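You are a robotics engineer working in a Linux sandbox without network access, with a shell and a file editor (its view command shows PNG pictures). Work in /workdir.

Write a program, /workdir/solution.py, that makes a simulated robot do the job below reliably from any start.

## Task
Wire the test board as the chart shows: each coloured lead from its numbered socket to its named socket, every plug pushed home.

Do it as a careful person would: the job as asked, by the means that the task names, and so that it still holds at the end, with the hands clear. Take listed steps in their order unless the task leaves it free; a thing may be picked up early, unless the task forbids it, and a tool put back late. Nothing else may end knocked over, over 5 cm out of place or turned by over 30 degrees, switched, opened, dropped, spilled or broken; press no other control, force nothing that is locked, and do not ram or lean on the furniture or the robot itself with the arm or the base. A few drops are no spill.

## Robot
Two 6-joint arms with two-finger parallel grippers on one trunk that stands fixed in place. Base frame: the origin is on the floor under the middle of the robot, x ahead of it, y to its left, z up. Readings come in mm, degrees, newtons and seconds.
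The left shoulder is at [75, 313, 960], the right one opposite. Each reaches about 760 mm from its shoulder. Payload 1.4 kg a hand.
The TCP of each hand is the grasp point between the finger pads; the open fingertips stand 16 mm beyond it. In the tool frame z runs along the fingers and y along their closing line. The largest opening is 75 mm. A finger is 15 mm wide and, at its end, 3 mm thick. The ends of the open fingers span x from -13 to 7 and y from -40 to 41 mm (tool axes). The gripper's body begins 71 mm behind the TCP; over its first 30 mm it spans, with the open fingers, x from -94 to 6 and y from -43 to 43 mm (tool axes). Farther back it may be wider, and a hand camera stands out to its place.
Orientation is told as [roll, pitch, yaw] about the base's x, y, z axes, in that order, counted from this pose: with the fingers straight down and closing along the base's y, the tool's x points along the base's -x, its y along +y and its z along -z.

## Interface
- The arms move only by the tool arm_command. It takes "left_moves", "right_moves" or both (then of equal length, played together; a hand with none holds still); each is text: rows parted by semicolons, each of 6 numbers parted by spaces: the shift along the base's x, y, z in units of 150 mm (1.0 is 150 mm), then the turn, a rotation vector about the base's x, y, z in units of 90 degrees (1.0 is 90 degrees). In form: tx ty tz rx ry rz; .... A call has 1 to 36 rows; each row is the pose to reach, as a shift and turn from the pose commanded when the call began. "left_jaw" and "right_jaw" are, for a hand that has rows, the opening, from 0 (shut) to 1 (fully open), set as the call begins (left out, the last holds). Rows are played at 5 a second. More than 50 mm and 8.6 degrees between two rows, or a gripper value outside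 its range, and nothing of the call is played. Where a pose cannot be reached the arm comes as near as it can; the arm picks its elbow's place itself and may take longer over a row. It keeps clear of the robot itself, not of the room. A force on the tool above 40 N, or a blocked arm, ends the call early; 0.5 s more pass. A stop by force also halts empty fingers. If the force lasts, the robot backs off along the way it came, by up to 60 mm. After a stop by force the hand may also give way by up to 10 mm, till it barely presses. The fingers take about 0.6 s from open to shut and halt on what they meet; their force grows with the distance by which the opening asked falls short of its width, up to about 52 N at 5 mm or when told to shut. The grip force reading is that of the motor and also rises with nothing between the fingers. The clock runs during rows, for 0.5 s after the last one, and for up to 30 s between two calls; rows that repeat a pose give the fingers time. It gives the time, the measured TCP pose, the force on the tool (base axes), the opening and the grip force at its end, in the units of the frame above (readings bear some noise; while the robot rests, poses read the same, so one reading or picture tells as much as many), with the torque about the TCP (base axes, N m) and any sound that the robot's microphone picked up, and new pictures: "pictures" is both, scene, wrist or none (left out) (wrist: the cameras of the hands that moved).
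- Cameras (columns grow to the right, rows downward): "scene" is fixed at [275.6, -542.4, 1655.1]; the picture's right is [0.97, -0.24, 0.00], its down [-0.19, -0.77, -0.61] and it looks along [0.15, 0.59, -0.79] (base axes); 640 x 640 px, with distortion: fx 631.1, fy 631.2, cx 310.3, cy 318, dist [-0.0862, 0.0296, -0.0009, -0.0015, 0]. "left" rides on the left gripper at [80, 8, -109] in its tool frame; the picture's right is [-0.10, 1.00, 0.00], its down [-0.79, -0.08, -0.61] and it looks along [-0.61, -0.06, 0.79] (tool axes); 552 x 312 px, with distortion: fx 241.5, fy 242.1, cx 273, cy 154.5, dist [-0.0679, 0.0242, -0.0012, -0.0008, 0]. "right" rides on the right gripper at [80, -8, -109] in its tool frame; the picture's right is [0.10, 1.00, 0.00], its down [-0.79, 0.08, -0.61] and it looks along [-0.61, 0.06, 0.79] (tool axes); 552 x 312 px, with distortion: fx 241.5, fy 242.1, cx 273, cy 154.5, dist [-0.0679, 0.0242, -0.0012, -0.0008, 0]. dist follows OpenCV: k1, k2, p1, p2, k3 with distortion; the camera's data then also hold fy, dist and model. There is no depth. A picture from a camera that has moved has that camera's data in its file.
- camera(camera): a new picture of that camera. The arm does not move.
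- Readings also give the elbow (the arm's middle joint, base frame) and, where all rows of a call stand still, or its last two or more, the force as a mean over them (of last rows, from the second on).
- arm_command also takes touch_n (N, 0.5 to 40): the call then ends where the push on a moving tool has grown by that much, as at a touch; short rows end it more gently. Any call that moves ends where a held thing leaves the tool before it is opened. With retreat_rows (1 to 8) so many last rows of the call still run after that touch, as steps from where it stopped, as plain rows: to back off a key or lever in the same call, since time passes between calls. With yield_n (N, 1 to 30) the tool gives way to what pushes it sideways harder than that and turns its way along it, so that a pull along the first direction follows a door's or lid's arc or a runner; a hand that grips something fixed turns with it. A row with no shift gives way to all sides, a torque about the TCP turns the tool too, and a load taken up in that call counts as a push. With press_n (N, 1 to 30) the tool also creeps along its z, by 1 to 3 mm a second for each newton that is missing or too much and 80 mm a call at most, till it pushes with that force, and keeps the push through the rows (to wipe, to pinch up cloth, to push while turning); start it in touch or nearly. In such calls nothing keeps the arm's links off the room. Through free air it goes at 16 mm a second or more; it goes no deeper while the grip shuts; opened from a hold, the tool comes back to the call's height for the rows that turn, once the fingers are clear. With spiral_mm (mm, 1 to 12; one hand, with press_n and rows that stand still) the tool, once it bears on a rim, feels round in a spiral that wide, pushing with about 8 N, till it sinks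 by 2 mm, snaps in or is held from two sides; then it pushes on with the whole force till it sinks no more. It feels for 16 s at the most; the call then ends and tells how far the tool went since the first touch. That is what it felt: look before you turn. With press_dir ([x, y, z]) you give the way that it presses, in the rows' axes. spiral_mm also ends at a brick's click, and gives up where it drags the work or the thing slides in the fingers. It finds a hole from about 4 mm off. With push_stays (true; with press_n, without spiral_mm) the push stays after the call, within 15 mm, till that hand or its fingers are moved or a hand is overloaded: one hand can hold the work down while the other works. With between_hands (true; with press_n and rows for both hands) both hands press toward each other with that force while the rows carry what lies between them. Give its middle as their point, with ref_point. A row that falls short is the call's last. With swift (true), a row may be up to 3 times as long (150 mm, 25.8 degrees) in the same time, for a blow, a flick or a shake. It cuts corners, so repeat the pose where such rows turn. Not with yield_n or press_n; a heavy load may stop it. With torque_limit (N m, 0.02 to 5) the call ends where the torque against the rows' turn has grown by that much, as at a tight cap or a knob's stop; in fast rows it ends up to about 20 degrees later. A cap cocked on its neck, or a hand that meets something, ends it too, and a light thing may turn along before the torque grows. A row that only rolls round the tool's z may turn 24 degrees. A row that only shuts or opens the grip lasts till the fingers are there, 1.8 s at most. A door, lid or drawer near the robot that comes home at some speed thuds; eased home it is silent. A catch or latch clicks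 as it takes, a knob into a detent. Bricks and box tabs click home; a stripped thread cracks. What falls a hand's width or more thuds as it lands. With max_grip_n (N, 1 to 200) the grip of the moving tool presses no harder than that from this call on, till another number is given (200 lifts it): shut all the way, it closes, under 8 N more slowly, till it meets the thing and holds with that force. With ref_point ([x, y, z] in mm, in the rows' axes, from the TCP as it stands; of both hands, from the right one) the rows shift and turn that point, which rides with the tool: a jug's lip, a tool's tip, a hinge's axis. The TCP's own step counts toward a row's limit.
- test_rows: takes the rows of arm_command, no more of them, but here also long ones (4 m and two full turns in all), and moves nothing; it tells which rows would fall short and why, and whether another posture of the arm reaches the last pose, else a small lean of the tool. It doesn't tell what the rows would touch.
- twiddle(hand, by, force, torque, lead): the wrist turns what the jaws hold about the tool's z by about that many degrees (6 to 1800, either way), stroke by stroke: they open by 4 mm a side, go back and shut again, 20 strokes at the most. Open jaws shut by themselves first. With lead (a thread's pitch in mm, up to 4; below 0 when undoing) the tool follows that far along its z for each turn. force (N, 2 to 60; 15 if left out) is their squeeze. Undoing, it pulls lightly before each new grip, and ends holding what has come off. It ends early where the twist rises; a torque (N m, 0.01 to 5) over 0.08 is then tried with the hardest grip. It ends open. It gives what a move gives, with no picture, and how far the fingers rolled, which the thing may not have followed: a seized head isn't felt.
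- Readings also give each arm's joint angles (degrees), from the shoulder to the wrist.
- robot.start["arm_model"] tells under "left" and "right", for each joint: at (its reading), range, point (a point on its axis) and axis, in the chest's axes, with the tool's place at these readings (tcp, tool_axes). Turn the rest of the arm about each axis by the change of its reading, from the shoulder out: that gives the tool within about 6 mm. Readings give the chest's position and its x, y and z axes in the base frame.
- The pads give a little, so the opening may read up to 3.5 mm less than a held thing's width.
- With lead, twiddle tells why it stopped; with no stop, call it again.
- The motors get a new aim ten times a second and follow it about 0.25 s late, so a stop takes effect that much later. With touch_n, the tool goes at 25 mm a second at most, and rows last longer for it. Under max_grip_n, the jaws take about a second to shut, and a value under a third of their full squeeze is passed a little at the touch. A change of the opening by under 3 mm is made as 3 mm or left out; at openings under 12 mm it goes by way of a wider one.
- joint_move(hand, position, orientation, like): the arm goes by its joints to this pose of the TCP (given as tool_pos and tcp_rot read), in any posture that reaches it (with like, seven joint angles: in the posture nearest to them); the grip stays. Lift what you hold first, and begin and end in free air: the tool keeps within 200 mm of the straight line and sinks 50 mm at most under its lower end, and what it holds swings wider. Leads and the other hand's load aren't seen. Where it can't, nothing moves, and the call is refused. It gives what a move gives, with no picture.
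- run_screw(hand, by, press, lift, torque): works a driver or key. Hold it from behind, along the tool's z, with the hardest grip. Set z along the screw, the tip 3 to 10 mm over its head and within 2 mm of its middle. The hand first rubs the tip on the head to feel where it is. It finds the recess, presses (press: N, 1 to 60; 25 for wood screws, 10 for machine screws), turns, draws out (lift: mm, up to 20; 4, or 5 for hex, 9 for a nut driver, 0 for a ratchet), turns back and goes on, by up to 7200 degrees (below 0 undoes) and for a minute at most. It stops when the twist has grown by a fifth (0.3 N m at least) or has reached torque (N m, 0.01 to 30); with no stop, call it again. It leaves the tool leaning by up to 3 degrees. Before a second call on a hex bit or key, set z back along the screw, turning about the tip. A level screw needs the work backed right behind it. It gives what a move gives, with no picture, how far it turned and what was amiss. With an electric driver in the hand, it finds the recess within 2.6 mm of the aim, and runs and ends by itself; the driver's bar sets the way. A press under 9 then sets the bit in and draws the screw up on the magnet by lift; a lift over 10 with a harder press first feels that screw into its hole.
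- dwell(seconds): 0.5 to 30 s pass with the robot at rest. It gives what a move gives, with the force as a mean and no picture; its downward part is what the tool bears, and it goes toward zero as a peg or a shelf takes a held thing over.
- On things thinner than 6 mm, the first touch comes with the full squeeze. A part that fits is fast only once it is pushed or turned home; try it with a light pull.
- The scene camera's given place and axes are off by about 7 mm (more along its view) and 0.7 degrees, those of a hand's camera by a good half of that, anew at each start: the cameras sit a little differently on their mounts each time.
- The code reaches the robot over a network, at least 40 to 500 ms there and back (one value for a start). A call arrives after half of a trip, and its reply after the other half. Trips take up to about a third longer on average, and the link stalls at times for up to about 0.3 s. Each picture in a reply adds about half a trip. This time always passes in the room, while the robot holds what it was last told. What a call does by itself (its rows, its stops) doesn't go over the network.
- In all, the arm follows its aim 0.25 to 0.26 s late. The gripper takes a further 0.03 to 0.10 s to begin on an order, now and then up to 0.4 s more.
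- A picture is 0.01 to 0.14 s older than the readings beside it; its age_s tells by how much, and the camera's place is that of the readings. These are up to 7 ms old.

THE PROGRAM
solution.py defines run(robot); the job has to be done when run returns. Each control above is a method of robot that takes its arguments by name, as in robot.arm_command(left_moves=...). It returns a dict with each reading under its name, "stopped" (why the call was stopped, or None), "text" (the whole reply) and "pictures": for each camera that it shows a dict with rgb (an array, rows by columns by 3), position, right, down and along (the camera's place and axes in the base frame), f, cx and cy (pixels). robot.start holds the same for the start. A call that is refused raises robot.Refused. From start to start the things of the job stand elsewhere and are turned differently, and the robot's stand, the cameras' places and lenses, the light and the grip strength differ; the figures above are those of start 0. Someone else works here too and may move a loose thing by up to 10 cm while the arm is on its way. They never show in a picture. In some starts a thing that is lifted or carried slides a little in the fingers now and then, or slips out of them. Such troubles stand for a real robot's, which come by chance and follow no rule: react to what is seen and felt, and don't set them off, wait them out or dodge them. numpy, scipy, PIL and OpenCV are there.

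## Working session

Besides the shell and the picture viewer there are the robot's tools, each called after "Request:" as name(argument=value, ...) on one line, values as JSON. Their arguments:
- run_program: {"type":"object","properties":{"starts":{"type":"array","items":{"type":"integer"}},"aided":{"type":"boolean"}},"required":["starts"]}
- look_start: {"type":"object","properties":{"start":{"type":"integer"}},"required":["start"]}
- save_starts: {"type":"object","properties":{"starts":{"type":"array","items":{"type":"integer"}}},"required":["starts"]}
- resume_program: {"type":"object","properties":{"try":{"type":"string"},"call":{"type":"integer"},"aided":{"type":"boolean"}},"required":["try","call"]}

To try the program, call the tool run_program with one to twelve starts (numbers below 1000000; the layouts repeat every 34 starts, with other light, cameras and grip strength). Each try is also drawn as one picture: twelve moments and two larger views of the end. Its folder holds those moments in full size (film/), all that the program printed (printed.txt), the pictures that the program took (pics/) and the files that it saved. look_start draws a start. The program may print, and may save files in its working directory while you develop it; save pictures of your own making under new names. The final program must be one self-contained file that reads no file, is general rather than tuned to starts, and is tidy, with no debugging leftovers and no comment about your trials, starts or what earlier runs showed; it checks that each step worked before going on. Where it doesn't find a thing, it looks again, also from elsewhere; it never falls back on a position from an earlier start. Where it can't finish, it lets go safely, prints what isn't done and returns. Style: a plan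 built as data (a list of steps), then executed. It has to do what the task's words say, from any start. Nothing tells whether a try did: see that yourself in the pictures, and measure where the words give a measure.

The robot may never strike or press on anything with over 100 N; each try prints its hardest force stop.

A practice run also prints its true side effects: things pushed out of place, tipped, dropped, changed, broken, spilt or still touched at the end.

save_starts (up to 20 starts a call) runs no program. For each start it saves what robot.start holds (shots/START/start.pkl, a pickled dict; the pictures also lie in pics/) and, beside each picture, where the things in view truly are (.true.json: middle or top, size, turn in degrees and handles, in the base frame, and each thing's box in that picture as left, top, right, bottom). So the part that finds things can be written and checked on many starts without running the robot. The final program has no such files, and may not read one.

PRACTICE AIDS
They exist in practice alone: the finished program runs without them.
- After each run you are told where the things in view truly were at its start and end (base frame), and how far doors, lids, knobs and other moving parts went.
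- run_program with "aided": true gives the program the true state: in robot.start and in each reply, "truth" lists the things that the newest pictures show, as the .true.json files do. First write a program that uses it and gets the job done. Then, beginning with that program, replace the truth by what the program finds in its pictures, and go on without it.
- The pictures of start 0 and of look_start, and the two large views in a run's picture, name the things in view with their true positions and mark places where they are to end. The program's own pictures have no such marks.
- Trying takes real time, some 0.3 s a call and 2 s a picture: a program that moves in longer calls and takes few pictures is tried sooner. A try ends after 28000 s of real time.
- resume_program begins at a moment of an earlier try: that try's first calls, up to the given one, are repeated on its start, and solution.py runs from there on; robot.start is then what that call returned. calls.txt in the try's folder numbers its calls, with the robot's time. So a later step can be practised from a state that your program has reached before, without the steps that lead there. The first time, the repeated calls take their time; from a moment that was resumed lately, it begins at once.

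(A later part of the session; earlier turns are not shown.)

```bash
cd /workdir; cat src/f_job.py src/j_plan.py src/dev.py
```

```text
# ---------------------------------------------------------------- holding a plug
# A hold is the plug's pose in the tool's frame. The plugging hand holds a plug by its neck, the helper by its
# front, so that one can pass it to the other. A hold by the rear only serves to pass it to the helper.

PAD_CORNERS = np.array([(5.5, 0, -15), (5.5, 0, 16), (-8, 0, 16), (-13, 0, 6), (-26.5, 0, -14.5)])
PAD = np.concatenate([np.linspace(a, b, 30) for a, b in zip(PAD_CORNERS, PAD_CORNERS[1:])])
PAD_MIDDLE = np.array([-2.5, 0.0, 11.0])
GRIP_FORCE = 30.0
WIDE_SIDE, NARROW_SIDE = (14.3, 16.3), (12.4, 14.3)  # the opening that is read
WIDTHS = {"neck": WIDE_SIDE, "rear": (12.4, 21.0), "front": (8.5, 16.3)}


def hold_by(part, slant, depth):
    """The hold with the plug's tip slanted from the fingers toward the camera, and the fingertips depth past its axis."""
    tip = ry(slant) @ UP
    R = np.c_[[0, 1, 0], np.cross(tip, [0, 1, 0]), tip]
    past, along = PAD @ R[:, 1] * np.sign(slant), PAD @ tip
    axis = past.max() - depth
    near = np.abs(past - axis) < 3
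    shoulder = along[near].min() + 5 if part == "front" else along[near].max() + 10
    return Pose(R @ [0, axis * np.sign(slant), shoulder], R)


def slant_of(hold):
    return np.degrees(np.arctan2(hold.R[0, 2], hold.R[2, 2]))


def squared(hold):
    """A hold as the shut fingers make it: the plug midway between them and flat against their pads."""
    tip = unit(hold.R[:, 2] * [1, 0, 1])
    wide = np.array([0.0, np.sign(hold.R[1, 0]), 0.0])
    return Pose(hold.p * [1, 0, 1], np.c_[wide, np.cross(tip, wide), tip])


def grasp_of(plug, hold, flip=0):
    """The tool pose that has a plug, or that plug turned by flip about its axis, in a hold."""
    return compose(Pose(plug.p, plug.R @ rz(flip)), inverse(hold))


def pad_span(hold):
    """From where to where along a held plug, counted from its shoulder, the pads cross its axis."""
    pad = place(inverse(hold), PAD)
    off = dist(pad[:, :2])
    return np.percentile(pad[off < off.min() + 3, 2], [0, 100])


def crosswise(hold):
    """Whether the fingers are on the plug's wide faces."""
    return abs(hold.R[1, 0]) < 0.7


# ---------------------------------------------------------------- the job's state

BOARD_BOX = ((WOOD[0, 0], WOOD[0, 1], -15.0), (WOOD[1, 0], WOOD[1, 1], 55.0))
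UPRIGHT = np.array([[0.0, 1.0, 0.0], [1.0, 0.0, 0.0], [0.0, 0.0, -1.0]])  # a seated plug's axes in the board's frame
CABLE_LENGTH, BEND_RADIUS = 309.0, 18.0
SHORTEST_SPAN = 110.0  # between two hands; with less, the cable winds round their fingers
CLOSE_WORK = dict(board=100, table=100, hands=100)


class Job:
    """The bench as it was found, and how far the work has got."""

    def __init__(self, arms):
        self.arms = arms
        self.board = self.chart = self.leads = None
        self.views = []  # pictures of the table
        self.grips = {}  # for each hand that holds the lead in work: by which part of a plug
        self.holds = {}  # and how
        self.lead = None  # the lead in work
        self.seated = set()
        arms.slack = self.slack

    def set_board(self, board):
        self.board = board
        self.arms.boxes["board"] = (board, *BOARD_BOX)

    def set_chart(self, chart):
        self.chart = chart
        self.arms.boxes["chart"] = (chart, *CHART_CARD)

    def board_in(self, view):
        """The board as a picture shows it, if clearly, which takes out what is left of that arm's errors."""
        seen, support = fit_board(view, self.board, 2.0)
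        return seen if support > 30 else self.board

    def plug_at(self, socket):
        return compose(self.board, Pose(mouth(socket), UPRIGHT))

    def ends_in(self, lead):
        return [socket for socket in (lead.named, lead.numbered) if socket in self.seated]

    def over_board(self, point, margin=0.0):
        x, y, _ = place(inverse(self.board), point)
        return WOOD[0, 0] - margin < x < WOOD[1, 0] + margin and abs(y) < WOOD[1, 1] + margin

    def plug_of(self, hand):
        return compose(self.arms.pose(hand), self.holds[hand])

    def slack(self, poses):
        """How much of the cable is to spare with the hands at these poses."""
        ends = [compose(poses[hand], hold) for hand, hold in self.holds.items()]
        ends += [self.plug_at(socket) for socket in self.ends_in(self.lead)] if ends else []
        if len(ends) < 2:
            return np.inf
        span = place(ends[1], BOOT_END * UP) - place(ends[0], BOOT_END * UP)
        bends = np.arccos(np.clip([-ends[0].R[:, 2] @ unit(span), ends[1].R[:, 2] @ unit(span)], -1, 1))
        spare = CABLE_LENGTH - dist(span) - BEND_RADIUS * (bends - np.sin(bends)).sum()
        return min(spare, dist(span) - SHORTEST_SPAN) if len(self.holds) == 2 else spare

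    def has_plug(self, hand, part):
        low, high = WIDTHS[part]
        return low < self.arms.width(hand) < high

    def check_grips(self):
        for hand, part in self.grips.items():
            if not self.has_plug(hand, part):
                raise Failed(f"the plug has slipped in the {hand} hand")

    def move(self, goals, **options):
        if not self.arms.move(goals, **options):
            raise Failed("a move was stopped")
        self.check_grips()

    def travel(self, goals, step=30.0, **nearer):
        self.arms.travel(goals, step, **nearer)
        self.check_grips()

    def take(self, hand, part, plug):
        """Shuts a hand on a plug, and tells whether it has it."""
        hold = squared(compose(inverse(self.arms.pose(hand)), plug))
        width = self.arms.grip(hand, 0.0, GRIP_FORCE, 7)
        if self.has_plug(hand, part):
            on_edge = NARROW_SIDE[0] < width < NARROW_SIDE[1]
            self.grips[hand], self.holds[hand] = part, Pose(hold.p, hold.R @ rz(90 * on_edge))
        return hand in self.grips

    def let_go(self, hand, width=34.0, back=0.0):
        self.grips.pop(hand, None)
        self.holds.pop(hand, None)
        self.arms.arm[hand].hanging = np.zeros(3)
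        self.arms.grip(hand, width)
        if back:
            ways = [shifted(backed(self.arms.aim(hand), back * share), up * UP) for share in (1, 0.7, 0.4) for up in (0, 20, 40)]
            self.arms.move({hand: max(ways, key=lambda pose: min(self.arms.margin({hand: pose}, CLOSE_WORK), 10))}, step=18)

    def watch(self, hand, **doubts):
        """Looks how the plug sits in a hand; gives the picture."""
        view = self.arms.look(hand)
        plug = held_plug(view, self.arms.pose(hand), self.holds[hand], **doubts)
        if plug.support < 15:
            raise Failed("the plug is not where it was in the fingers")
        self.holds[hand] = plug.pose
        return view


def backed(pose, by):
    return shifted(pose, -by * pose.R[:, 2])


def turned(pose, angle, about):
    """A pose swung about the vertical through a point."""
    return Pose(about + rz(angle) @ (pose.p - about), rz(angle) @ pose.R)


def facing(hand, point, turn, tilt, roll=0.0):
    """A tool pose at a point, its fingers turned by turn from straight away from the shoulder, toward the other arm."""
    return Pose(np.array(point, float), pointing(heading(point - shoulder(hand)) - SIDE[hand] * turn, tilt) @ rz(roll))


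def liked(options):
    """Options that begin with their cost, the cheapest first and without it; those of endless cost are left out."""
    return [rest for cost, *rest in sorted(options, key=lambda option: option[0]) if cost < np.inf]


def strain(arms, hand, pose):
    """A cost for a pose: how near it is to the joints' limits, and how far from where the arm is."""
    room = arms.arm[hand].room(pose)
    if room < 3:
        return np.inf
    return 2 * max(25 - room, 0) + dist(joints(hand, pose)[0], joints(hand, arms.aim(hand))[0]) / 8


def reach_in(job, hand, grasp, by):
    """Goes the last of the way to a grasp, from by before it, allowing for the arm's sag."""
    arms = job.arms
    job.move({hand: shifted(grasp, arms.aim(hand).p - arms.pose(hand).p)}, step=by / 3, rest=2)
    arms.settle(hand, grasp, 1.0, 2)


# ---------------------------------------------------------------- the plan

# A step is due when so many ends of its lead are plugged in, and the hands hold it by just these parts.
# Its hand is the plugging hand, which is to bring a plug to the socket in that hold.
Step = namedtuple("Step", "action lead hand socket hold ends grips")

FAILURES_PER_LEAD = 9
SLANTS = (35, 40, 30, 45, 25, 50, 20)


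def neck_hold(job, hand, socket):
    """The hold in which a hand has most ease at a socket, and the room that it has there."""
    options = []
    for slant in SLANTS:
        hold = hold_by("neck", slant, 8)
        high, low = (tool_for(job.board, mouth(socket) + z * UP, hold) for z in (45, -TIP_LENGTH))
        rooms = [job.arms.margin({hand: pose}, CLOSE_WORK) for pose in (high, low, backed(low, 40))]
        options.append((hold, min(CLEAR, 4 * job.arms.arm[hand].room(pressing(hand, low, -25 * UP)), *rooms)))
    return max(options, key=lambda option: option[1])


def plugging_hand(job, lead):
    """The hand that reaches a lead's sockets better."""
    def cost(hand):
        sockets = (lead.named, lead.numbered)
        return sum(abs(job.plug_at(socket).p[1] - shoulder(hand)[1]) - 20 * neck_hold(job, hand, socket)[1] for socket in sockets)

    return min(HANDS, key=cost)


def make_plan(job):
    """The steps for all leads, from the ends of the board toward its middle; the last three of each undo mishaps."""
    plan = []
    for lead in sorted(job.leads, key=lambda lead: -abs(mouth(lead.named)[1]) - abs(mouth(lead.numbered)[1])):
        hand = plugging_hand(job, lead)
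        helper = OTHER[hand]
        first, second = ((lead, hand, socket, neck_hold(job, hand, socket)[0]) for socket in (lead.named, lead.numbered))
        plan += [Step(pick_up, *first, 0, {}),
                 Step(give_to_helper, *first, 0, {hand: "rear"}),
                 Step(take_from_helper, *first, 0, {helper: "front"}),
                 Step(catch, *first, 0, {hand: "neck"}),
                 Step(plug_in, *first, 0, {hand: "neck", helper: "front"}),
                 Step(take_from_helper, *second, 1, {helper: "front"}),
                 Step(plug_in, *second, 1, {hand: "neck"}),
                 Step(leave_to_helper, *first, 0, {hand: "rear", helper: "front"}),
                 Step(give_to_helper, *second, 1, {hand: "rear"}),
                 Step(pull_out, *first, 1, {})]
    return plan


def regroup(job, plugging, let_all_go):
    """After a failure: backs the hands off, and frees those that have no good hold."""
    arms = job.arms
    for hand in (plugging, OTHER[plugging]):
        if hand in job.grips and (let_all_go or not job.has_plug(hand, job.grips[hand])):
            if arms.width(hand) > 1.5 and OTHER[hand] not in job.grips:
                try:
                    put_down(job, hand)
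                except Failed:
                    pass
            job.let_go(hand)
        elif hand not in job.grips:
            job.let_go(hand)
    for hand in HANDS:
        if hand not in job.grips:
            withdraw(job, hand)


def withdraw(job, hand):
    """Takes an empty hand home, first back out of any tight place."""
    arms = job.arms
    for _ in range(4):
        here = arms.aim(hand)
        if arms.margin({hand: here}) > 15:
            break
        ways = [shifted(backed(here, back), up * UP) for back, up in ((40, 0), (30, 25), (0, 40), (15, -30))]
        arms.move({hand: max(ways, key=lambda pose: arms.margin({hand: pose}))}, step=15)
    try:
        arms.travel({hand: HOME[hand]})
    except Failed:
        pass


def execute(job, plan):
    """Runs whichever step is due first, until none is."""
    failures = {lead: [] for lead in job.leads}
    while True:
        step = next((step for step in plan if len(failures[step.lead]) < FAILURES_PER_LEAD
                     and (step.ends, step.grips) == (len(job.ends_in(step.lead)), job.grips)), None)
        if step is None:
            return
        job.lead = step.lead
        try:
            step.action(job, step)
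        except Failed as reason:
            print(f"{step.lead.colour} lead: {reason}")
            failed = failures[step.lead]
            failed.append(step.action)
            regroup(job, step.hand, failed[-2:] == [step.action] * 2 or len(failed) == FAILURES_PER_LEAD)


def run(robot):
    job = Job(Arms(robot))
    job.set_board(survey(job.arms))
    chart, job.leads = study_chart(job.arms, job.board)
    job.set_chart(chart)
    scan_table(job, BESIDE_BOARD)
    execute(job, make_plan(job))
    for hand in HANDS:
        withdraw(job, hand)
    for lead in job.leads:
        if len(job.ends_in(lead)) < 2:
            print(f"not done: the {lead.colour} lead")


# ---- development hooks (not in the final file)
import pickle, time
def fmt(x):
    if isinstance(x,Pose): return str(np.round(x.p,1).tolist())+str(np.round(np.degrees(rotvec(x.R)),1).tolist())
    if isinstance(x,np.ndarray): return np.round(x,1).tolist()
    if isinstance(x,(float,np.floating)): return round(float(x),2)
    return x
def log(*a):
    with open('log.txt','a') as f: print(*[fmt(x) for x in a],file=f)
def rpy(R): return Rotation.from_matrix(R@DOWN).as_euler('xyz',degrees=True)
_play,_look=Arms.play,Arms.look
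_n=[0]
def play(s,paths,opening=None,**o):
    ok=_play(s,paths,opening,**o); r=s.readings
    for h in paths:
        log('  mv',h[0],'t',r['t'],s.pose(h).p,rpy(s.pose(h).R),'err',s.pose(h).p-paths[h][-1].p,'F',r.get(h+'_mean force',r[h+'_contact_force']),'w',s.width(h),(r['stopped'] or '')[:90],[l[:150] for l in r['text'].split('\n') if not l.startswith(('left_','right_','t:','chest')) and 'joints allow' not in l and 'stopped' not in l] or '')
    r.pop('left_mean force',None); r.pop('right_mean force',None)
    return ok
def look(s,h):
    v=_look(s,h); _n[0]+=1; v.n=_n[0]
    pickle.dump(dict(s.readings,hand=h,white=v.white,cam=tuple(v.pose),tools={k:tuple(s.pose(k)) for k in HANDS}),open('v%03d.pkl'%_n[0],'wb'))
    log('  look',h[0],_n[0],[(t['name'],t['centre'],t['yaw'],t['tilt']) for t in s.readings.get('truth',[]) if 'plug' in t['name'] and t['centre'][2]>765 and abs(t['centre'][2]-788.4)>1] or '')
    return v
Arms.play,Arms.look=play,look
def spy(name,show):
    f=globals()[name]
    def g(*a,**k):
        t=time.process_time(); r=f(*a,**k); log(name,'%.1fs'%(time.process_time()-t),*show(r,*a)); return r
    globals()[name]=g
spy('seek_board',lambda r,*a:r)
spy('calibrate',lambda r,arms,s:(r,s[-1].hand,arms.arm[s[-1].hand].offset,arms.arm[s[-1].hand].mount.p,'res',np.array([dist(compose(compose(arms.arm[x.hand].true(x.read),arms.arm[x.hand].mount),x.board).p,r.p) for x in s])))
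def restore(robot,f):
    b,arm,sent=pickle.load(open('/workdir/runs/'+f,'rb')); a=Arms(robot)
    for h in HANDS:
        vars(a.arm[h]).update(arm[h]); a.arm[h].mount=Pose(*arm[h]['mount']); a.arm[h].seen_mount=Pose(*arm[h]['seen_mount']); a.sent[h]=Pose(*sent[h])
    return a,Pose(*b)
def store(a,b,f='state.pkl'):
    pickle.dump((tuple(b),{h:vars(a.arm[h])|{k:tuple(getattr(a.arm[h],k)) for k in ('mount','seen_mount')} for h in HANDS},{h:tuple(a.sent[h]) for h in HANDS}),open(f,'wb'))
def tru(v,colour):
    return [(t['centre'],t['yaw'],t['tilt']) for t in getattr(v,'truth',[]) if t['name']==colour+' plug']
def desc(p): return (place(p,PLUG_MIDDLE),'wide',round(wrap(heading(p.R[:,0]),180)),'lean',round(np.degrees(np.arccos(-p.R[2,2]))))
spy('hanging_plug',lambda r,view,colour,middle,half:('exp',middle)+((r.support,place(r.pose,PLUG_MIDDLE)) if r else ('NONE',)))
spy('plug_from',lambda r,v,p:desc(r))
spy('plug_near',lambda r,v,g,*a:(r.support,'d',r.pose.p-g.p,'turn',angle_of(r.pose.R@g.R.T))+desc(r.pose) if r else ('NONE',))
spy('plan_pick',lambda r,job,hand,plugs,part:(hand,part)+((r[0].p,r[1:]) if r else ('NONE',)))
spy('meeting',lambda r,job,taker,*a:sum([(h,r[h].p,rpy(r[h].R),job.arms.arm[h].room(r[h])) for h in HANDS],())+('margin',job.arms.margin(r,dict(hands=40))))
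spy('lying_plugs',lambda r,v,c,*a:(c,[(int(p.support),place(p.pose,PLUG_MIDDLE).round().tolist(),round(heading(p.pose.R[:,2]))) for p in r]))
spy('held_plug',lambda r,v,tool,*a:(r.support,r.pose.p,'slant',slant_of(r.pose),'lean',np.degrees(np.arccos(-(tool.R@r.pose.R)[2,2])),'centre',place(compose(tool,r.pose),[0,0,-11.5])))
spy('read_chart',lambda r,*a:(r[0],np.isnan(r[1][...,0]).sum()))
def pack(x):
    if isinstance(x,Pose): return ('Pose',x.p,x.R)
    if isinstance(x,Socket): return ('Socket',*x)
    if isinstance(x,Lead): return ('Lead',x.colour,pack(x.numbered),pack(x.named))
    if isinstance(x,(View,Arm,Job)): return (type(x).__name__,{k:pack(v) for k,v in vars(x).items() if k!='arms'})
    if isinstance(x,dict): return {k:pack(v) for k,v in x.items()}
    if isinstance(x,(list,set,tuple)): return (type(x).__name__,[pack(v) for v in x])
    return x
def unpack(x):
    if isinstance(x,dict): return {k:unpack(v) for k,v in x.items()}
    if not isinstance(x,tuple): return x
    if x[0] in('Pose','Socket','Lead'): return globals()[x[0]](*[unpack(v) for v in x[1:]])
    if x[0] in('list','set','tuple'): return dict(list=list,set=set,tuple=tuple)[x[0]](unpack(v) for v in x[1])
    o=object.__new__(globals()[x[0]]); vars(o).update(unpack(x[1])); return o
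_calls=[0]
class Counted:
    def __init__(s,r): s.r=r; s.start=r.start; s.Refused=r.Refused
    def __getattr__(s,k):
        def f(**a): _calls[0]+=1; return getattr(s.r,k)(**a)
        return f
def keep(job,name=''):
    a=job.arms; log('KEEP',name,'call',_calls[0],'real',time.strftime('%H:%M:%S'),'t',a.readings['t'],job.grips)
    job.adrift=a.adrift; pickle.dump(pack([job,a.arm,a.sent,a.boxes,_calls[0],_n[0]]),open('job%04d.pkl'%_calls[0],'wb'))
def again(robot,run,call):
    a=Arms(Counted(robot)); job,a.arm,a.sent,a.boxes,_calls[0],_n[0]=unpack(pickle.load(open('/workdir/runs/%s/job%04d.pkl'%(run,call),'rb'))); job.arms=a; a.slack=job.slack; a.adrift=getattr(job,"adrift",set())
    return job
spy('tip_from',lambda r,*a:(r,))
def guarded(f):
    def run(robot):
        try: f(robot)
        except Exception as e:
            import traceback; log('FAILED',traceback.format_exc()[-700:])
    return run
class Enough(Exception): pass
_fails=[0]; MAXFAIL=3
_print=print
def print(*a,**k):
    if k: _print(*a,**k)
def stepped(name):
    f=globals()[name]
    def g(job,step):
        lead=step.lead; keep(job,'%s %s %s'%(name,lead.colour,step.hand))
        if _fails[0]>=MAXFAIL: raise Enough()
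        try: return f(job,step)
        except Failed as e:
            _fails[0]+=1
            import traceback; log('STEPFAIL',name,lead.colour,e,[x.name for x in traceback.extract_tb(e.__traceback__)[1:]]); raise
    globals()[name]=g
for n in 'pick_up give_to_helper catch plug_in take_from_helper pull_out leave_to_helper'.split(): stepped(n)
spy('seen_in',lambda r,job,v,c,s:(c,tuple(s),r and r[1]))
spy('put_down',lambda r,job,h:(h,))
spy('clear_socket',lambda r,*a:())
spy('fit_board',lambda r,v,g,*a:(r[1],'d',r[0].p-g.p) if a==(2.0,) else ('[]',))
_run=run
def finish(job):
    for h in HANDS: withdraw(job,h)
    log('END',[(l.colour,len(job.ends_in(l))) for l in job.leads],'t',job.arms.readings['t'],time.strftime('%H:%M:%S'))
def overview(job):
    h='left' if job.board.p[1]>0 else 'right'
    job.arms.travel({h:aimed_at(place(job.board,[50,0,30]),pointing(0,25),300)},board=30); job.arms.look(h); job.arms.travel(HOME)
_execute=execute
def execute(job,plan):
    log('PLAN',[(s.lead.colour[:2],s.hand[0],round(slant_of(s.hold))) for s in plan if s.action is plug_in])
    try: _execute(job,plan)
    except Enough: return
    keep(job,'end'); finish(job); overview(job)
def resume(robot,run,call):
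    job=again(robot,run,call); a=job.arms; kept=dict(a.sent),job.holds,{h:a.arm[h].hanging for h in HANDS}
    job.holds={}
    for h in HANDS: a.sent[h]=a.arm[h].command(HOME[h]); a.arm[h].hanging=np.zeros(3)
    plan=make_plan(job); a.sent,job.holds=kept[:2]
    for h in HANDS: a.arm[h].hanging=kept[2][h]
    execute(job,sorted(plan,key=lambda s:s.lead!=job.lead) if job.grips else plan)
run=guarded(lambda robot:_run(Counted(robot)))
```

```bash
cd /workdir; cat src/g_pick.py src/h_pass.py
```

```text
# ---------------------------------------------------------------- picking a lead off the table

BESIDE_BOARD = [(-130, 250), (20, 250), (170, 250)]
ON_BOARD = [(70, 80), (-90, 80)]
FARTHER_OFF = [(-130, 380), (40, 380), (200, 330), (110, 140), (0, 0), (-130, 140)]


def table_view(job, hand, target, distance):
    view = look_down(job.arms, hand, np.r_[target[:2], TABLE_Z], distance)
    view.cover_box(job.chart, CHART_CARD[0], np.r_[0, CHART_CARD[1][1:]])
    return view


def scan_table(job, places):
    """Takes pictures of places beside the board's middle, on both sides."""
    job.views = []
    for hand in HANDS:
        for x, y in places:
            job.views.append(table_view(job, hand, place(job.board, [x, SIDE[hand] * y, 0]), 300))
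        job.arms.travel({hand: HOME[hand]})


def nearer_hand(job, point):
    return "left" if point[1] > job.board.p[1] / 2 else "right"


def plugs_about(job, view, colour, middle, half, on_board):
    """The plugs of one colour that lie about a place: on the table, and if asked for, on the board."""
    plugs = [plug for plug in lying_plugs(view, colour, middle, half, TABLE_Z)
             if not job.over_board(place(plug.pose, PLUG_MIDDLE), -5)]
    for z in (BOARD_Z, BOARD_Z + SOCKET_Z) if on_board else ():
        plugs += [plug for plug in lying_plugs(view, colour, middle, half, z, rough=True) if job.over_board(plug.pose.p, 20)]
    return sorted(plugs, key=lambda plug: -plug.support)


def find_lying(job, colour):
    """The plugs of a lead, as they lie now; looks all over the table and the board if they aren't where they were."""
    for places in (None, BESIDE_BOARD + ON_BOARD, FARTHER_OFF):
        if places:
            scan_table(job, places)
        seen = [plug for view in job.views for plug in plugs_about(job, view, colour, place(job.board, [30, 0, 0]), (330, 480), places)]
        for point in [plug.pose.p for plug in sorted(seen, key=lambda plug: -plug.support)[:2]]:
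            hand = nearer_hand(job, point)
            job.arms.travel({OTHER[hand]: HOME[OTHER[hand]]})
            view = table_view(job, hand, point, 240)
            plugs = plugs_about(job, view, colour, point, (150, 150), False) or plugs_about(job, view, colour, point, (150, 150), True)
            if plugs:
                return [plug.pose for plug in plugs[:2]]
    raise Failed("it was not found")


def level(plug):
    """A lying plug's pose made exactly flat, its y up."""
    tip = unit(plug.R[:, 2] * [1, 1, 0])
    return plug_at(place(plug, PLUG_MIDDLE), tip, np.cross(UP, tip))


def table_grasp(plug, part, slant, skew):
    """The tool pose that takes a lying plug, with the fingers turned by skew from square to it."""
    grasp = grasp_of(level(plug), hold_by(part, slant, 4.5), 180 * (slant > 0))
    return turned(grasp, skew, place(grasp, PAD_MIDDLE))


def leeway(job, plug):
    """How much nearer than usual the fingers come to things at a lying plug."""
    return dict(table=20, board=70 if job.over_board(plug.p, 25) else 20)


def plan_pick(job, hand, plugs, part):
    """Which plug to take and how, or None; a hold by the front needs fingers that are nearly square to the plug."""
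    exact = part == "front"
    slants = (-65, -75, -60, -85, 90, 100, 110, 80) + (() if exact else (-55, -50, -44, 120, 130, 136))
    skews = (0, 6, -6, 12, -12) if exact else (0, 12, -12, 24, -24, 35, -35, 42, -42)
    ways = liked((3 * slants.index(slant) + abs(skew) + 2 * k + 30 * job.over_board(plug.p, 25), plug, slant, skew)
                 for k, plug in enumerate(plugs) for slant in slants for skew in skews)
    most, choice = 0.0, None
    for way in ways:
        grasp = table_grasp(way[0], part, *way[1:])
        room = min(job.arms.margin({hand: pose}, leeway(job, way[0])) for pose in (grasp, above(grasp)))
        if room > most:
            most, choice = room, way
        if most > 16:
            break
    return choice


def above(grasp):
    return shifted(backed(grasp, 35), 20 * UP)


def grip_lying(job, hand, colour, part, plug, slant, skew):
    """Takes a plug where it lies."""
    arms = job.arms
    arms.grip(hand, 30.0 + abs(skew) / 3, rows=1)
    arms.travel({hand: above(table_grasp(plug, part, slant, skew))}, **leeway(job, plug))
    for doubt in (7, 2):
        closer = plug_near(arms.look(hand), plug, colour, doubt, 5.0 * job.over_board(plug.p, 5))
        if not closer:
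            raise Failed("it is not where it was seen")
        plug = closer.pose
        grasp = table_grasp(plug, part, slant, skew)
        if doubt > 2:
            job.move({hand: shifted(grasp, 18 * UP)}, step=20, rest=3)
    arms.settle(hand, shifted(grasp, 18 * UP), 1.0, 1)
    reach_in(job, hand, grasp, 18)
    if not job.take(hand, part, turned(plug, skew, place(grasp, PAD_MIDDLE))):
        raise Failed("its plug was missed")


def bring_nearer(job, hand, colour, plugs):
    """Moves a plug to where the hand can take it squarely; gives the plugs as they lie then."""
    arms, way = job.arms, plan_pick(job, hand, plugs, "rear")
    if not way:
        raise Failed("it is out of reach")
    grip_lying(job, hand, colour, "rear", *way)
    start, plug = arms.aim(hand), job.plug_of(hand)
    options = []
    for x, y, turn in itertools.product((-20, 20, -60), (260, 300), range(-60, 61, 15)):
        laid = Pose(place(job.board, [x, SIDE[hand] * y, -8]), rz(turn) @ plug.R)
        options.append((abs(turn) + strain(arms, hand, table_grasp(laid, "front", -65, 0)), grasp_of(laid, job.holds[hand])))
    goal = arms.best(([{hand: pose}] for pose, in liked(options)), enough=16, table=20, board=15)[0][hand]
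    job.move({hand: shifted(start, 40 * UP)}, step=15)
    job.travel({hand: shifted(goal, 40 * UP)}, step=20, board=30)
    job.move({hand: shifted(goal, 2 * UP)}, step=12, rest=1)
    job.let_go(hand, back=50)
    return [plug.pose for plug in plugs_about(job, table_view(job, hand, goal.p, 240), colour, goal.p, (150, 150), False)[:2]]


def hoist(job, hand):
    """Lifts a lead straight up, and shakes off any other that has caught on it."""
    arms, start = job.arms, job.arms.aim(hand)
    job.move({hand: shifted(start, 60 * UP)}, step=12)
    for z, nearest in ((1000.0, 260.0), (1260.0, 380.0)):
        tops = [start.p + share * (shoulder(hand) - start.p) for share in (0, 0.1, 0.2, -0.2, 0.3, -0.4)]
        tops = [np.array([max(x, nearest), y, z]) for x, y, _ in tops]
        job.travel(*arms.best([{hand: pose}] for top in tops for pose in easy_on_cable(job, hand, top, -UP)[:3]), step=25, board=30)
    strokes = [(0, 0, 25), (0, 0, -22)] * 3 + [(0, 20, 20), (0, -20, -18)] * 2 + [(0, 0, 0)] * 3
    arms.play({hand: [shifted(arms.aim(hand), stroke) for stroke in strokes]}, swift=True)
    job.check_grips()
    arms.arm[hand].hanging = -LEAD_LENGTH * UP


def pick_up(job, step):
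    """Takes a lead by one plug: the helper by its front, or the plugging hand as it can."""
    lead, plugging = step.lead, step.hand
    plugs = find_lying(job, lead.colour)
    near = plugging if job.over_board(plugs[0].p, 25) else nearer_hand(job, plugs[0].p)
    parts = {plugging: "rear", OTHER[plugging]: "front"}
    for hand in (near, OTHER[near]):
        way = plan_pick(job, hand, plugs, parts[hand])
        if way:
            break
    else:
        hand = nearer_hand(job, plugs[0].p)
        way = plan_pick(job, hand, bring_nearer(job, hand, lead.colour, plugs), parts[hand])
        if not way:
            raise Failed("it could not be brought within reach")
    job.arms.travel({OTHER[hand]: HOME[OTHER[hand]]})
    grip_lying(job, hand, lead.colour, parts[hand], *way)
    hoist(job, hand)


def put_down(job, hand):
    """Lays what a hand holds of a lead out on the table, or on the board if its other end is plugged in."""
    arms, s, anchors = job.arms, SIDE[hand], job.ends_in(job.lead)
    job.grips.pop(hand, None)
    if anchors:
        stops = [(place(job.board, [-90, mouth(anchors[0])[1] + s * 40, 60]), (1, 0, 1))]
    else:
        x, y = max(job.board.p[0] - 90, 310), job.board.p[1]
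        stops = [((x + 170, y + s * 400, 1160), -UP), ((x + 130, y + s * 360, 950), (1, s, -2)), ((x, y + s * 260, 790), (2, s, 0))]
    for count, (stop, way) in enumerate(stops):
        arms.arm[hand].hanging = -LEAD_LENGTH * UP * (count == 0 and not anchors)
        arms.travel(*arms.best(([{hand: pose}] for pose in easy_on_cable(job, hand, np.array(stop), way)), enough=12), step=25)
    job.let_go(hand, back=60)


# ---------------------------------------------------------------- passing a plug from hand to hand

LEAD_LENGTH = 365.0  # from the fingers to the plug that hangs from them
STAGE = np.array([420.0, 0.0, 1320.0])  # where a lead is hung from: between the arms, high over the board
LEAST_CROSS_SLANT = 90
SIDELONG = np.array([90, 75, 102, 60])  # rolls of the plugging hand that let a cable fall over its inner finger


def bend(hold, pose, way):
    """How far the cable has to bend, from a hand at this pose, to run a given way."""
    return np.degrees(np.arccos(np.clip(-pose.R @ hold.R[:, 2] @ unit(way), -1, 1)))


def easy_on_cable(job, hand, point, way, rolls=range(-120, 121, 30)):
    """Poses of a hand at a point, first the easy ones in which its cable leaves the given way."""
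    poses = [facing(hand, point, *angles) for angles in itertools.product(range(-60, 61, 20), (20, 40, 60, 80, 95, 110), rolls)]
    return [pose for pose, in liked((strain(job.arms, hand, pose) + bend(job.holds[hand], pose, way) / 2, pose) for pose in poses)]


def meeting_points(job, taker):
    """Places for the hands to meet at: high enough for a lead to hang free, or within reach of its seated end."""
    anchors = job.ends_in(job.lead)
    if not anchors:
        return [STAGE - [x, 0, z] for z in (60, 100, 140) for x in (0, 40, -40)]
    anchor = job.plug_at(anchors[0]).p
    points = [anchor + [x, y, z] for x in (-100, -60, -140, -20, 20) for y in range(-160, 161, 40) for z in (190, 160, 130)]
    return sorted((point for point in points if dist(point, anchor) < 240),
                  key=lambda point: dist(point, [440, 20 * SIDE[taker], 1000]))[:20]


def meeting(job, taker, wanted, rolls):
    """Poses of both hands in which the taker has the giver's plug in the wanted hold."""
    arms, giver = job.arms, OTHER[taker]
    given, tail = job.holds[giver], UP if job.ends_in(job.lead) else -UP
    flips = [flip for flip in (0, 180) if (given.R @ rz(flip))[2, :2] @ wanted.R[2, :2] < 0.15]
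    options = []
    for rank, point in enumerate(meeting_points(job, taker)):
        for angles in itertools.product(range(-30, 91, 12), range(0, 121, 12), rolls):
            grasp = facing(taker, point, *angles)
            cost = 3 * rank + bend(wanted, grasp, tail) / 2 + strain(arms, taker, grasp)
            holds = [grasp_of(compose(grasp, wanted), given, flip) for flip in flips if cost < np.inf]
            options += [(cost + strain(arms, giver, hold), hold, grasp) for hold in holds]
        if sum(option[0] < 110 for option in options) > 30:
            break
    return arms.best(([{giver: hold, taker: backed(grasp, by)} for by in (0, 70)] for hold, grasp in liked(options)),
                     at_least=14, hands=30)[0]


def hand_over(job, taker, part, wanted, rolls):
    """One hand takes the plug that the other holds, which then lets go."""
    arms, giver = job.arms, OTHER[taker]
    job.watch(giver, across=1.5, along=3.0, slant=8.0)
    across, (rear, front) = crosswise(job.holds[giver]) != crosswise(wanted), pad_span(job.holds[giver])
    opening, away = 26.0 if across else 30.0, 1 if part == "neck" else -1
    wanted = backed(wanted, -np.clip(-rear - 5 + 2 * across, 0, 5) if part == "neck" else np.clip(front + 10, 0, 3))
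    arms.grip(taker, opening, rows=1)
    poses = meeting(job, taker, wanted, rolls)
    job.travel({giver: poses[giver], taker: backed(poses[taker], 70)}, step=25)
    job.watch(giver, slant=4.0)
    for more in (0.0, 1.5, 3.0):
        plug = job.plug_of(giver)
        flip = min((0, 180), key=lambda flip: angle_of(grasp_of(plug, wanted, flip).R @ poses[taker].R.T))
        for doubt, depth, by in ((14, 4.0, 25), (3, 2.0, 0)):
            seen = plug_near(arms.look(taker), plug, job.lead.colour, doubt, depth, 2.0)
            if not seen:
                raise Failed("the plug was not seen in the other hand")
            plug = seen.pose
            grasp = grasp_of(backed(plug, away * more), wanted, flip)
            if by:
                job.move({taker: backed(grasp, by)}, step=20, rest=3)
        reach_in(job, taker, grasp, 25)
        if job.take(taker, part, plug):
            hanging = arms.arm[giver].hanging
            job.let_go(giver, opening, back=70)
            arms.arm[taker].hanging = hanging
            return job.check_grips()
        job.let_go(taker, opening, back=60)
    raise Failed("the plug could not be handed over")


def give_to_helper(job, step):
    wanted = hold_by("front", 95, 6)
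    hand_over(job, OTHER[step.hand], "front", Pose(wanted.p, wanted.R @ rz(90 * crosswise(job.holds[step.hand]))), range(-105, 106, 15))


def take_from_helper(job, step):
    rolls = range(-45, 46, 15) if job.ends_in(step.lead) else SIDE[step.hand] * np.arange(0, 106, 15)
    hand_over(job, step.hand, "neck", step.hold, rolls)
    if job.ends_in(step.lead):
        job.travel({OTHER[step.hand]: HOME[OTHER[step.hand]]})


def leave_to_helper(job, step):
    """With both ends in hand, the helper draws the lead up and the plugging hand lets its end hang."""
    hand, helper = step.hand, OTHER[step.hand]
    lows = easy_on_cable(job, hand, STAGE + [0, 40 * SIDE[hand], -320], UP)[:4]
    highs = easy_on_cable(job, helper, STAGE - 50 * UP, -UP)[:8]
    job.travel(*job.arms.best([{hand: low, helper: high}] for low in lows for high in highs), step=25, board=30)
    job.let_go(hand, back=80)
    job.arms.arm[helper].hanging = -LEAD_LENGTH * UP


# ---------------------------------------------------------------- catching the hanging end

def hang_lead(job, hand, swing):
    """The plugging hand holds its lead up, swung round by about this much; gives where the other plug should hang."""
    arms = job.arms
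    arms.arm[hand].hanging = -LEAD_LENGTH * UP
    poses = easy_on_cable(job, hand, STAGE + [0, 20 * SIDE[hand], 0], -UP, SIDE[hand] * SIDELONG)
    if swing:
        poses.sort(key=lambda pose: angle_of(pose.R @ (rz(swing) @ arms.aim(hand).R).T))
    job.travel(*arms.best(([{hand: pose}] for pose in poses), hands=200), step=25)
    return place(job.plug_of(hand), (BOOT_END - BEND_RADIUS) * UP) - (CABLE_LENGTH + 5) * UP


def face_hanging(job, hand, middle, turns, back):
    """Turns a hand's camera on a place in the air, from one of several sides; gives the turn that it took."""
    poses = [(turn, facing(hand, middle, turn, tilt)) for tilt in (75, 85, 60) for turn in turns]
    poses = [(turn, Pose(pose.p - pose.R @ [-0.2 * back, 0, back], pose.R)) for turn, pose in poses]
    goal = job.arms.best([{hand: pose}] for _, pose in poses)[0]
    job.travel(goal)
    return next(turn for turn, pose in poses if pose is goal[hand])


def still_plug(job, hand, middle, half):
    """Watches a hanging plug until it has stopped swinging; gives the last picture and the plug, or None for it."""
    sights = []
    for count in range(14):
        view = job.arms.look(hand)
        plug = hanging_plug(view, job.lead.colour, middle, half)
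        if not plug:
            break
        sights.append(unit(place(plug.pose, PLUG_MIDDLE) - view.pose.p))
        if count % 2 == 0:
            time.sleep(job.arms.chance.uniform(0, 0.4))
        elif dist(*sights[-2:]) * dist(plug.pose.p, view.pose.p) < 1.2:
            break
        else:
            job.arms.wait(5.0)
    return view, plug


def find_hanging(job, hand, middle):
    """Finds the hanging plug from two sides."""
    job.arms.grip(hand, OPEN, rows=1)
    for turns, higher, back in (((-30, 45), 15, 100), ((45, -30), 30, 130), ((5, 25), 110, 130)):
        first_turn = face_hanging(job, hand, middle + higher * UP, turns, back)
        view, first = still_plug(job, hand, middle + higher * UP, (0.7 * back, 0.45 * back))
        if first:
            near = place(first.pose, PLUG_MIDDLE)
            face_hanging(job, hand, near, [turn for turn in (10, 20, 0, 45, -30) if abs(turn - first_turn) > 28], 55)
            views = [view, job.arms.look(hand)]
            second = hanging_plug(views[1], job.lead.colour, near, (20, 25))
            if second:
                return plug_from(views, [first.pose, second.pose])
    raise Failed("the hanging plug was not found")


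def hanging_grasp(job, hand, plug):
    """The tool pose that takes a hanging plug by its front. Across its narrow side, the fingers must not point down it."""
    grasps = [(abs(slant - 100) / 2 + flip % 180 / 5, grasp_of(plug, hold_by("front", slant, 8), flip))
              for flip in range(0, 360, 90) for slant in range(LEAST_CROSS_SLANT if flip % 180 else 76, 121, 7)]
    grasps = liked((cost + strain(job.arms, hand, grasp), grasp) for cost, grasp in grasps)
    return job.arms.best(([{hand: backed(grasp, by)} for by in (0, 60)] for grasp, in grasps), hands=100)[0][hand]


def catch(job, step):
    """The helper takes the plug that hangs from the plugging hand, which turns the lead if that doesn't work."""
    arms, holder, hand = job.arms, step.hand, OTHER[step.hand]
    for swing in SIDE[holder] * np.array([0, 50, 45, -130, 45]):
        plug = find_hanging(job, hand, hang_lead(job, holder, swing))
        arms.arm[holder].hanging = place(plug, PLUG_MIDDLE) - arms.pose(holder).p
        try:
            grasp = hanging_grasp(job, hand, plug)
        except Failed:
            job.let_go(hand, OPEN, back=50)
            continue
        arms.grip(hand, 40.0, rows=1)
        job.travel({hand: backed(grasp, 60)}, hands=25)
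        job.move({hand: backed(grasp, 28)}, step=20, rest=3)
        closer = plug_near(arms.look(hand), plug, step.lead.colour, 6, 1.0)
        if closer:
            reach_in(job, hand, compose(compose(closer.pose, inverse(plug)), grasp), 28)
            if job.take(hand, "front", closer.pose) and arms.width(hand) > NARROW_SIDE[0] and (
                    not crosswise(job.holds[hand]) or slant_of(job.holds[hand]) > LEAST_CROSS_SLANT - 6):
                arms.arm[holder].hanging = np.zeros(3)
                aside = easy_on_cable(job, holder, STAGE + [0, 110 * SIDE[holder], -130], -UP, SIDE[holder] * SIDELONG)
                return job.travel(*arms.best([{holder: pose}] for pose in aside), step=25)
        job.let_go(hand, 40.0, back=100)
    raise Failed("the hanging plug could not be taken")
```

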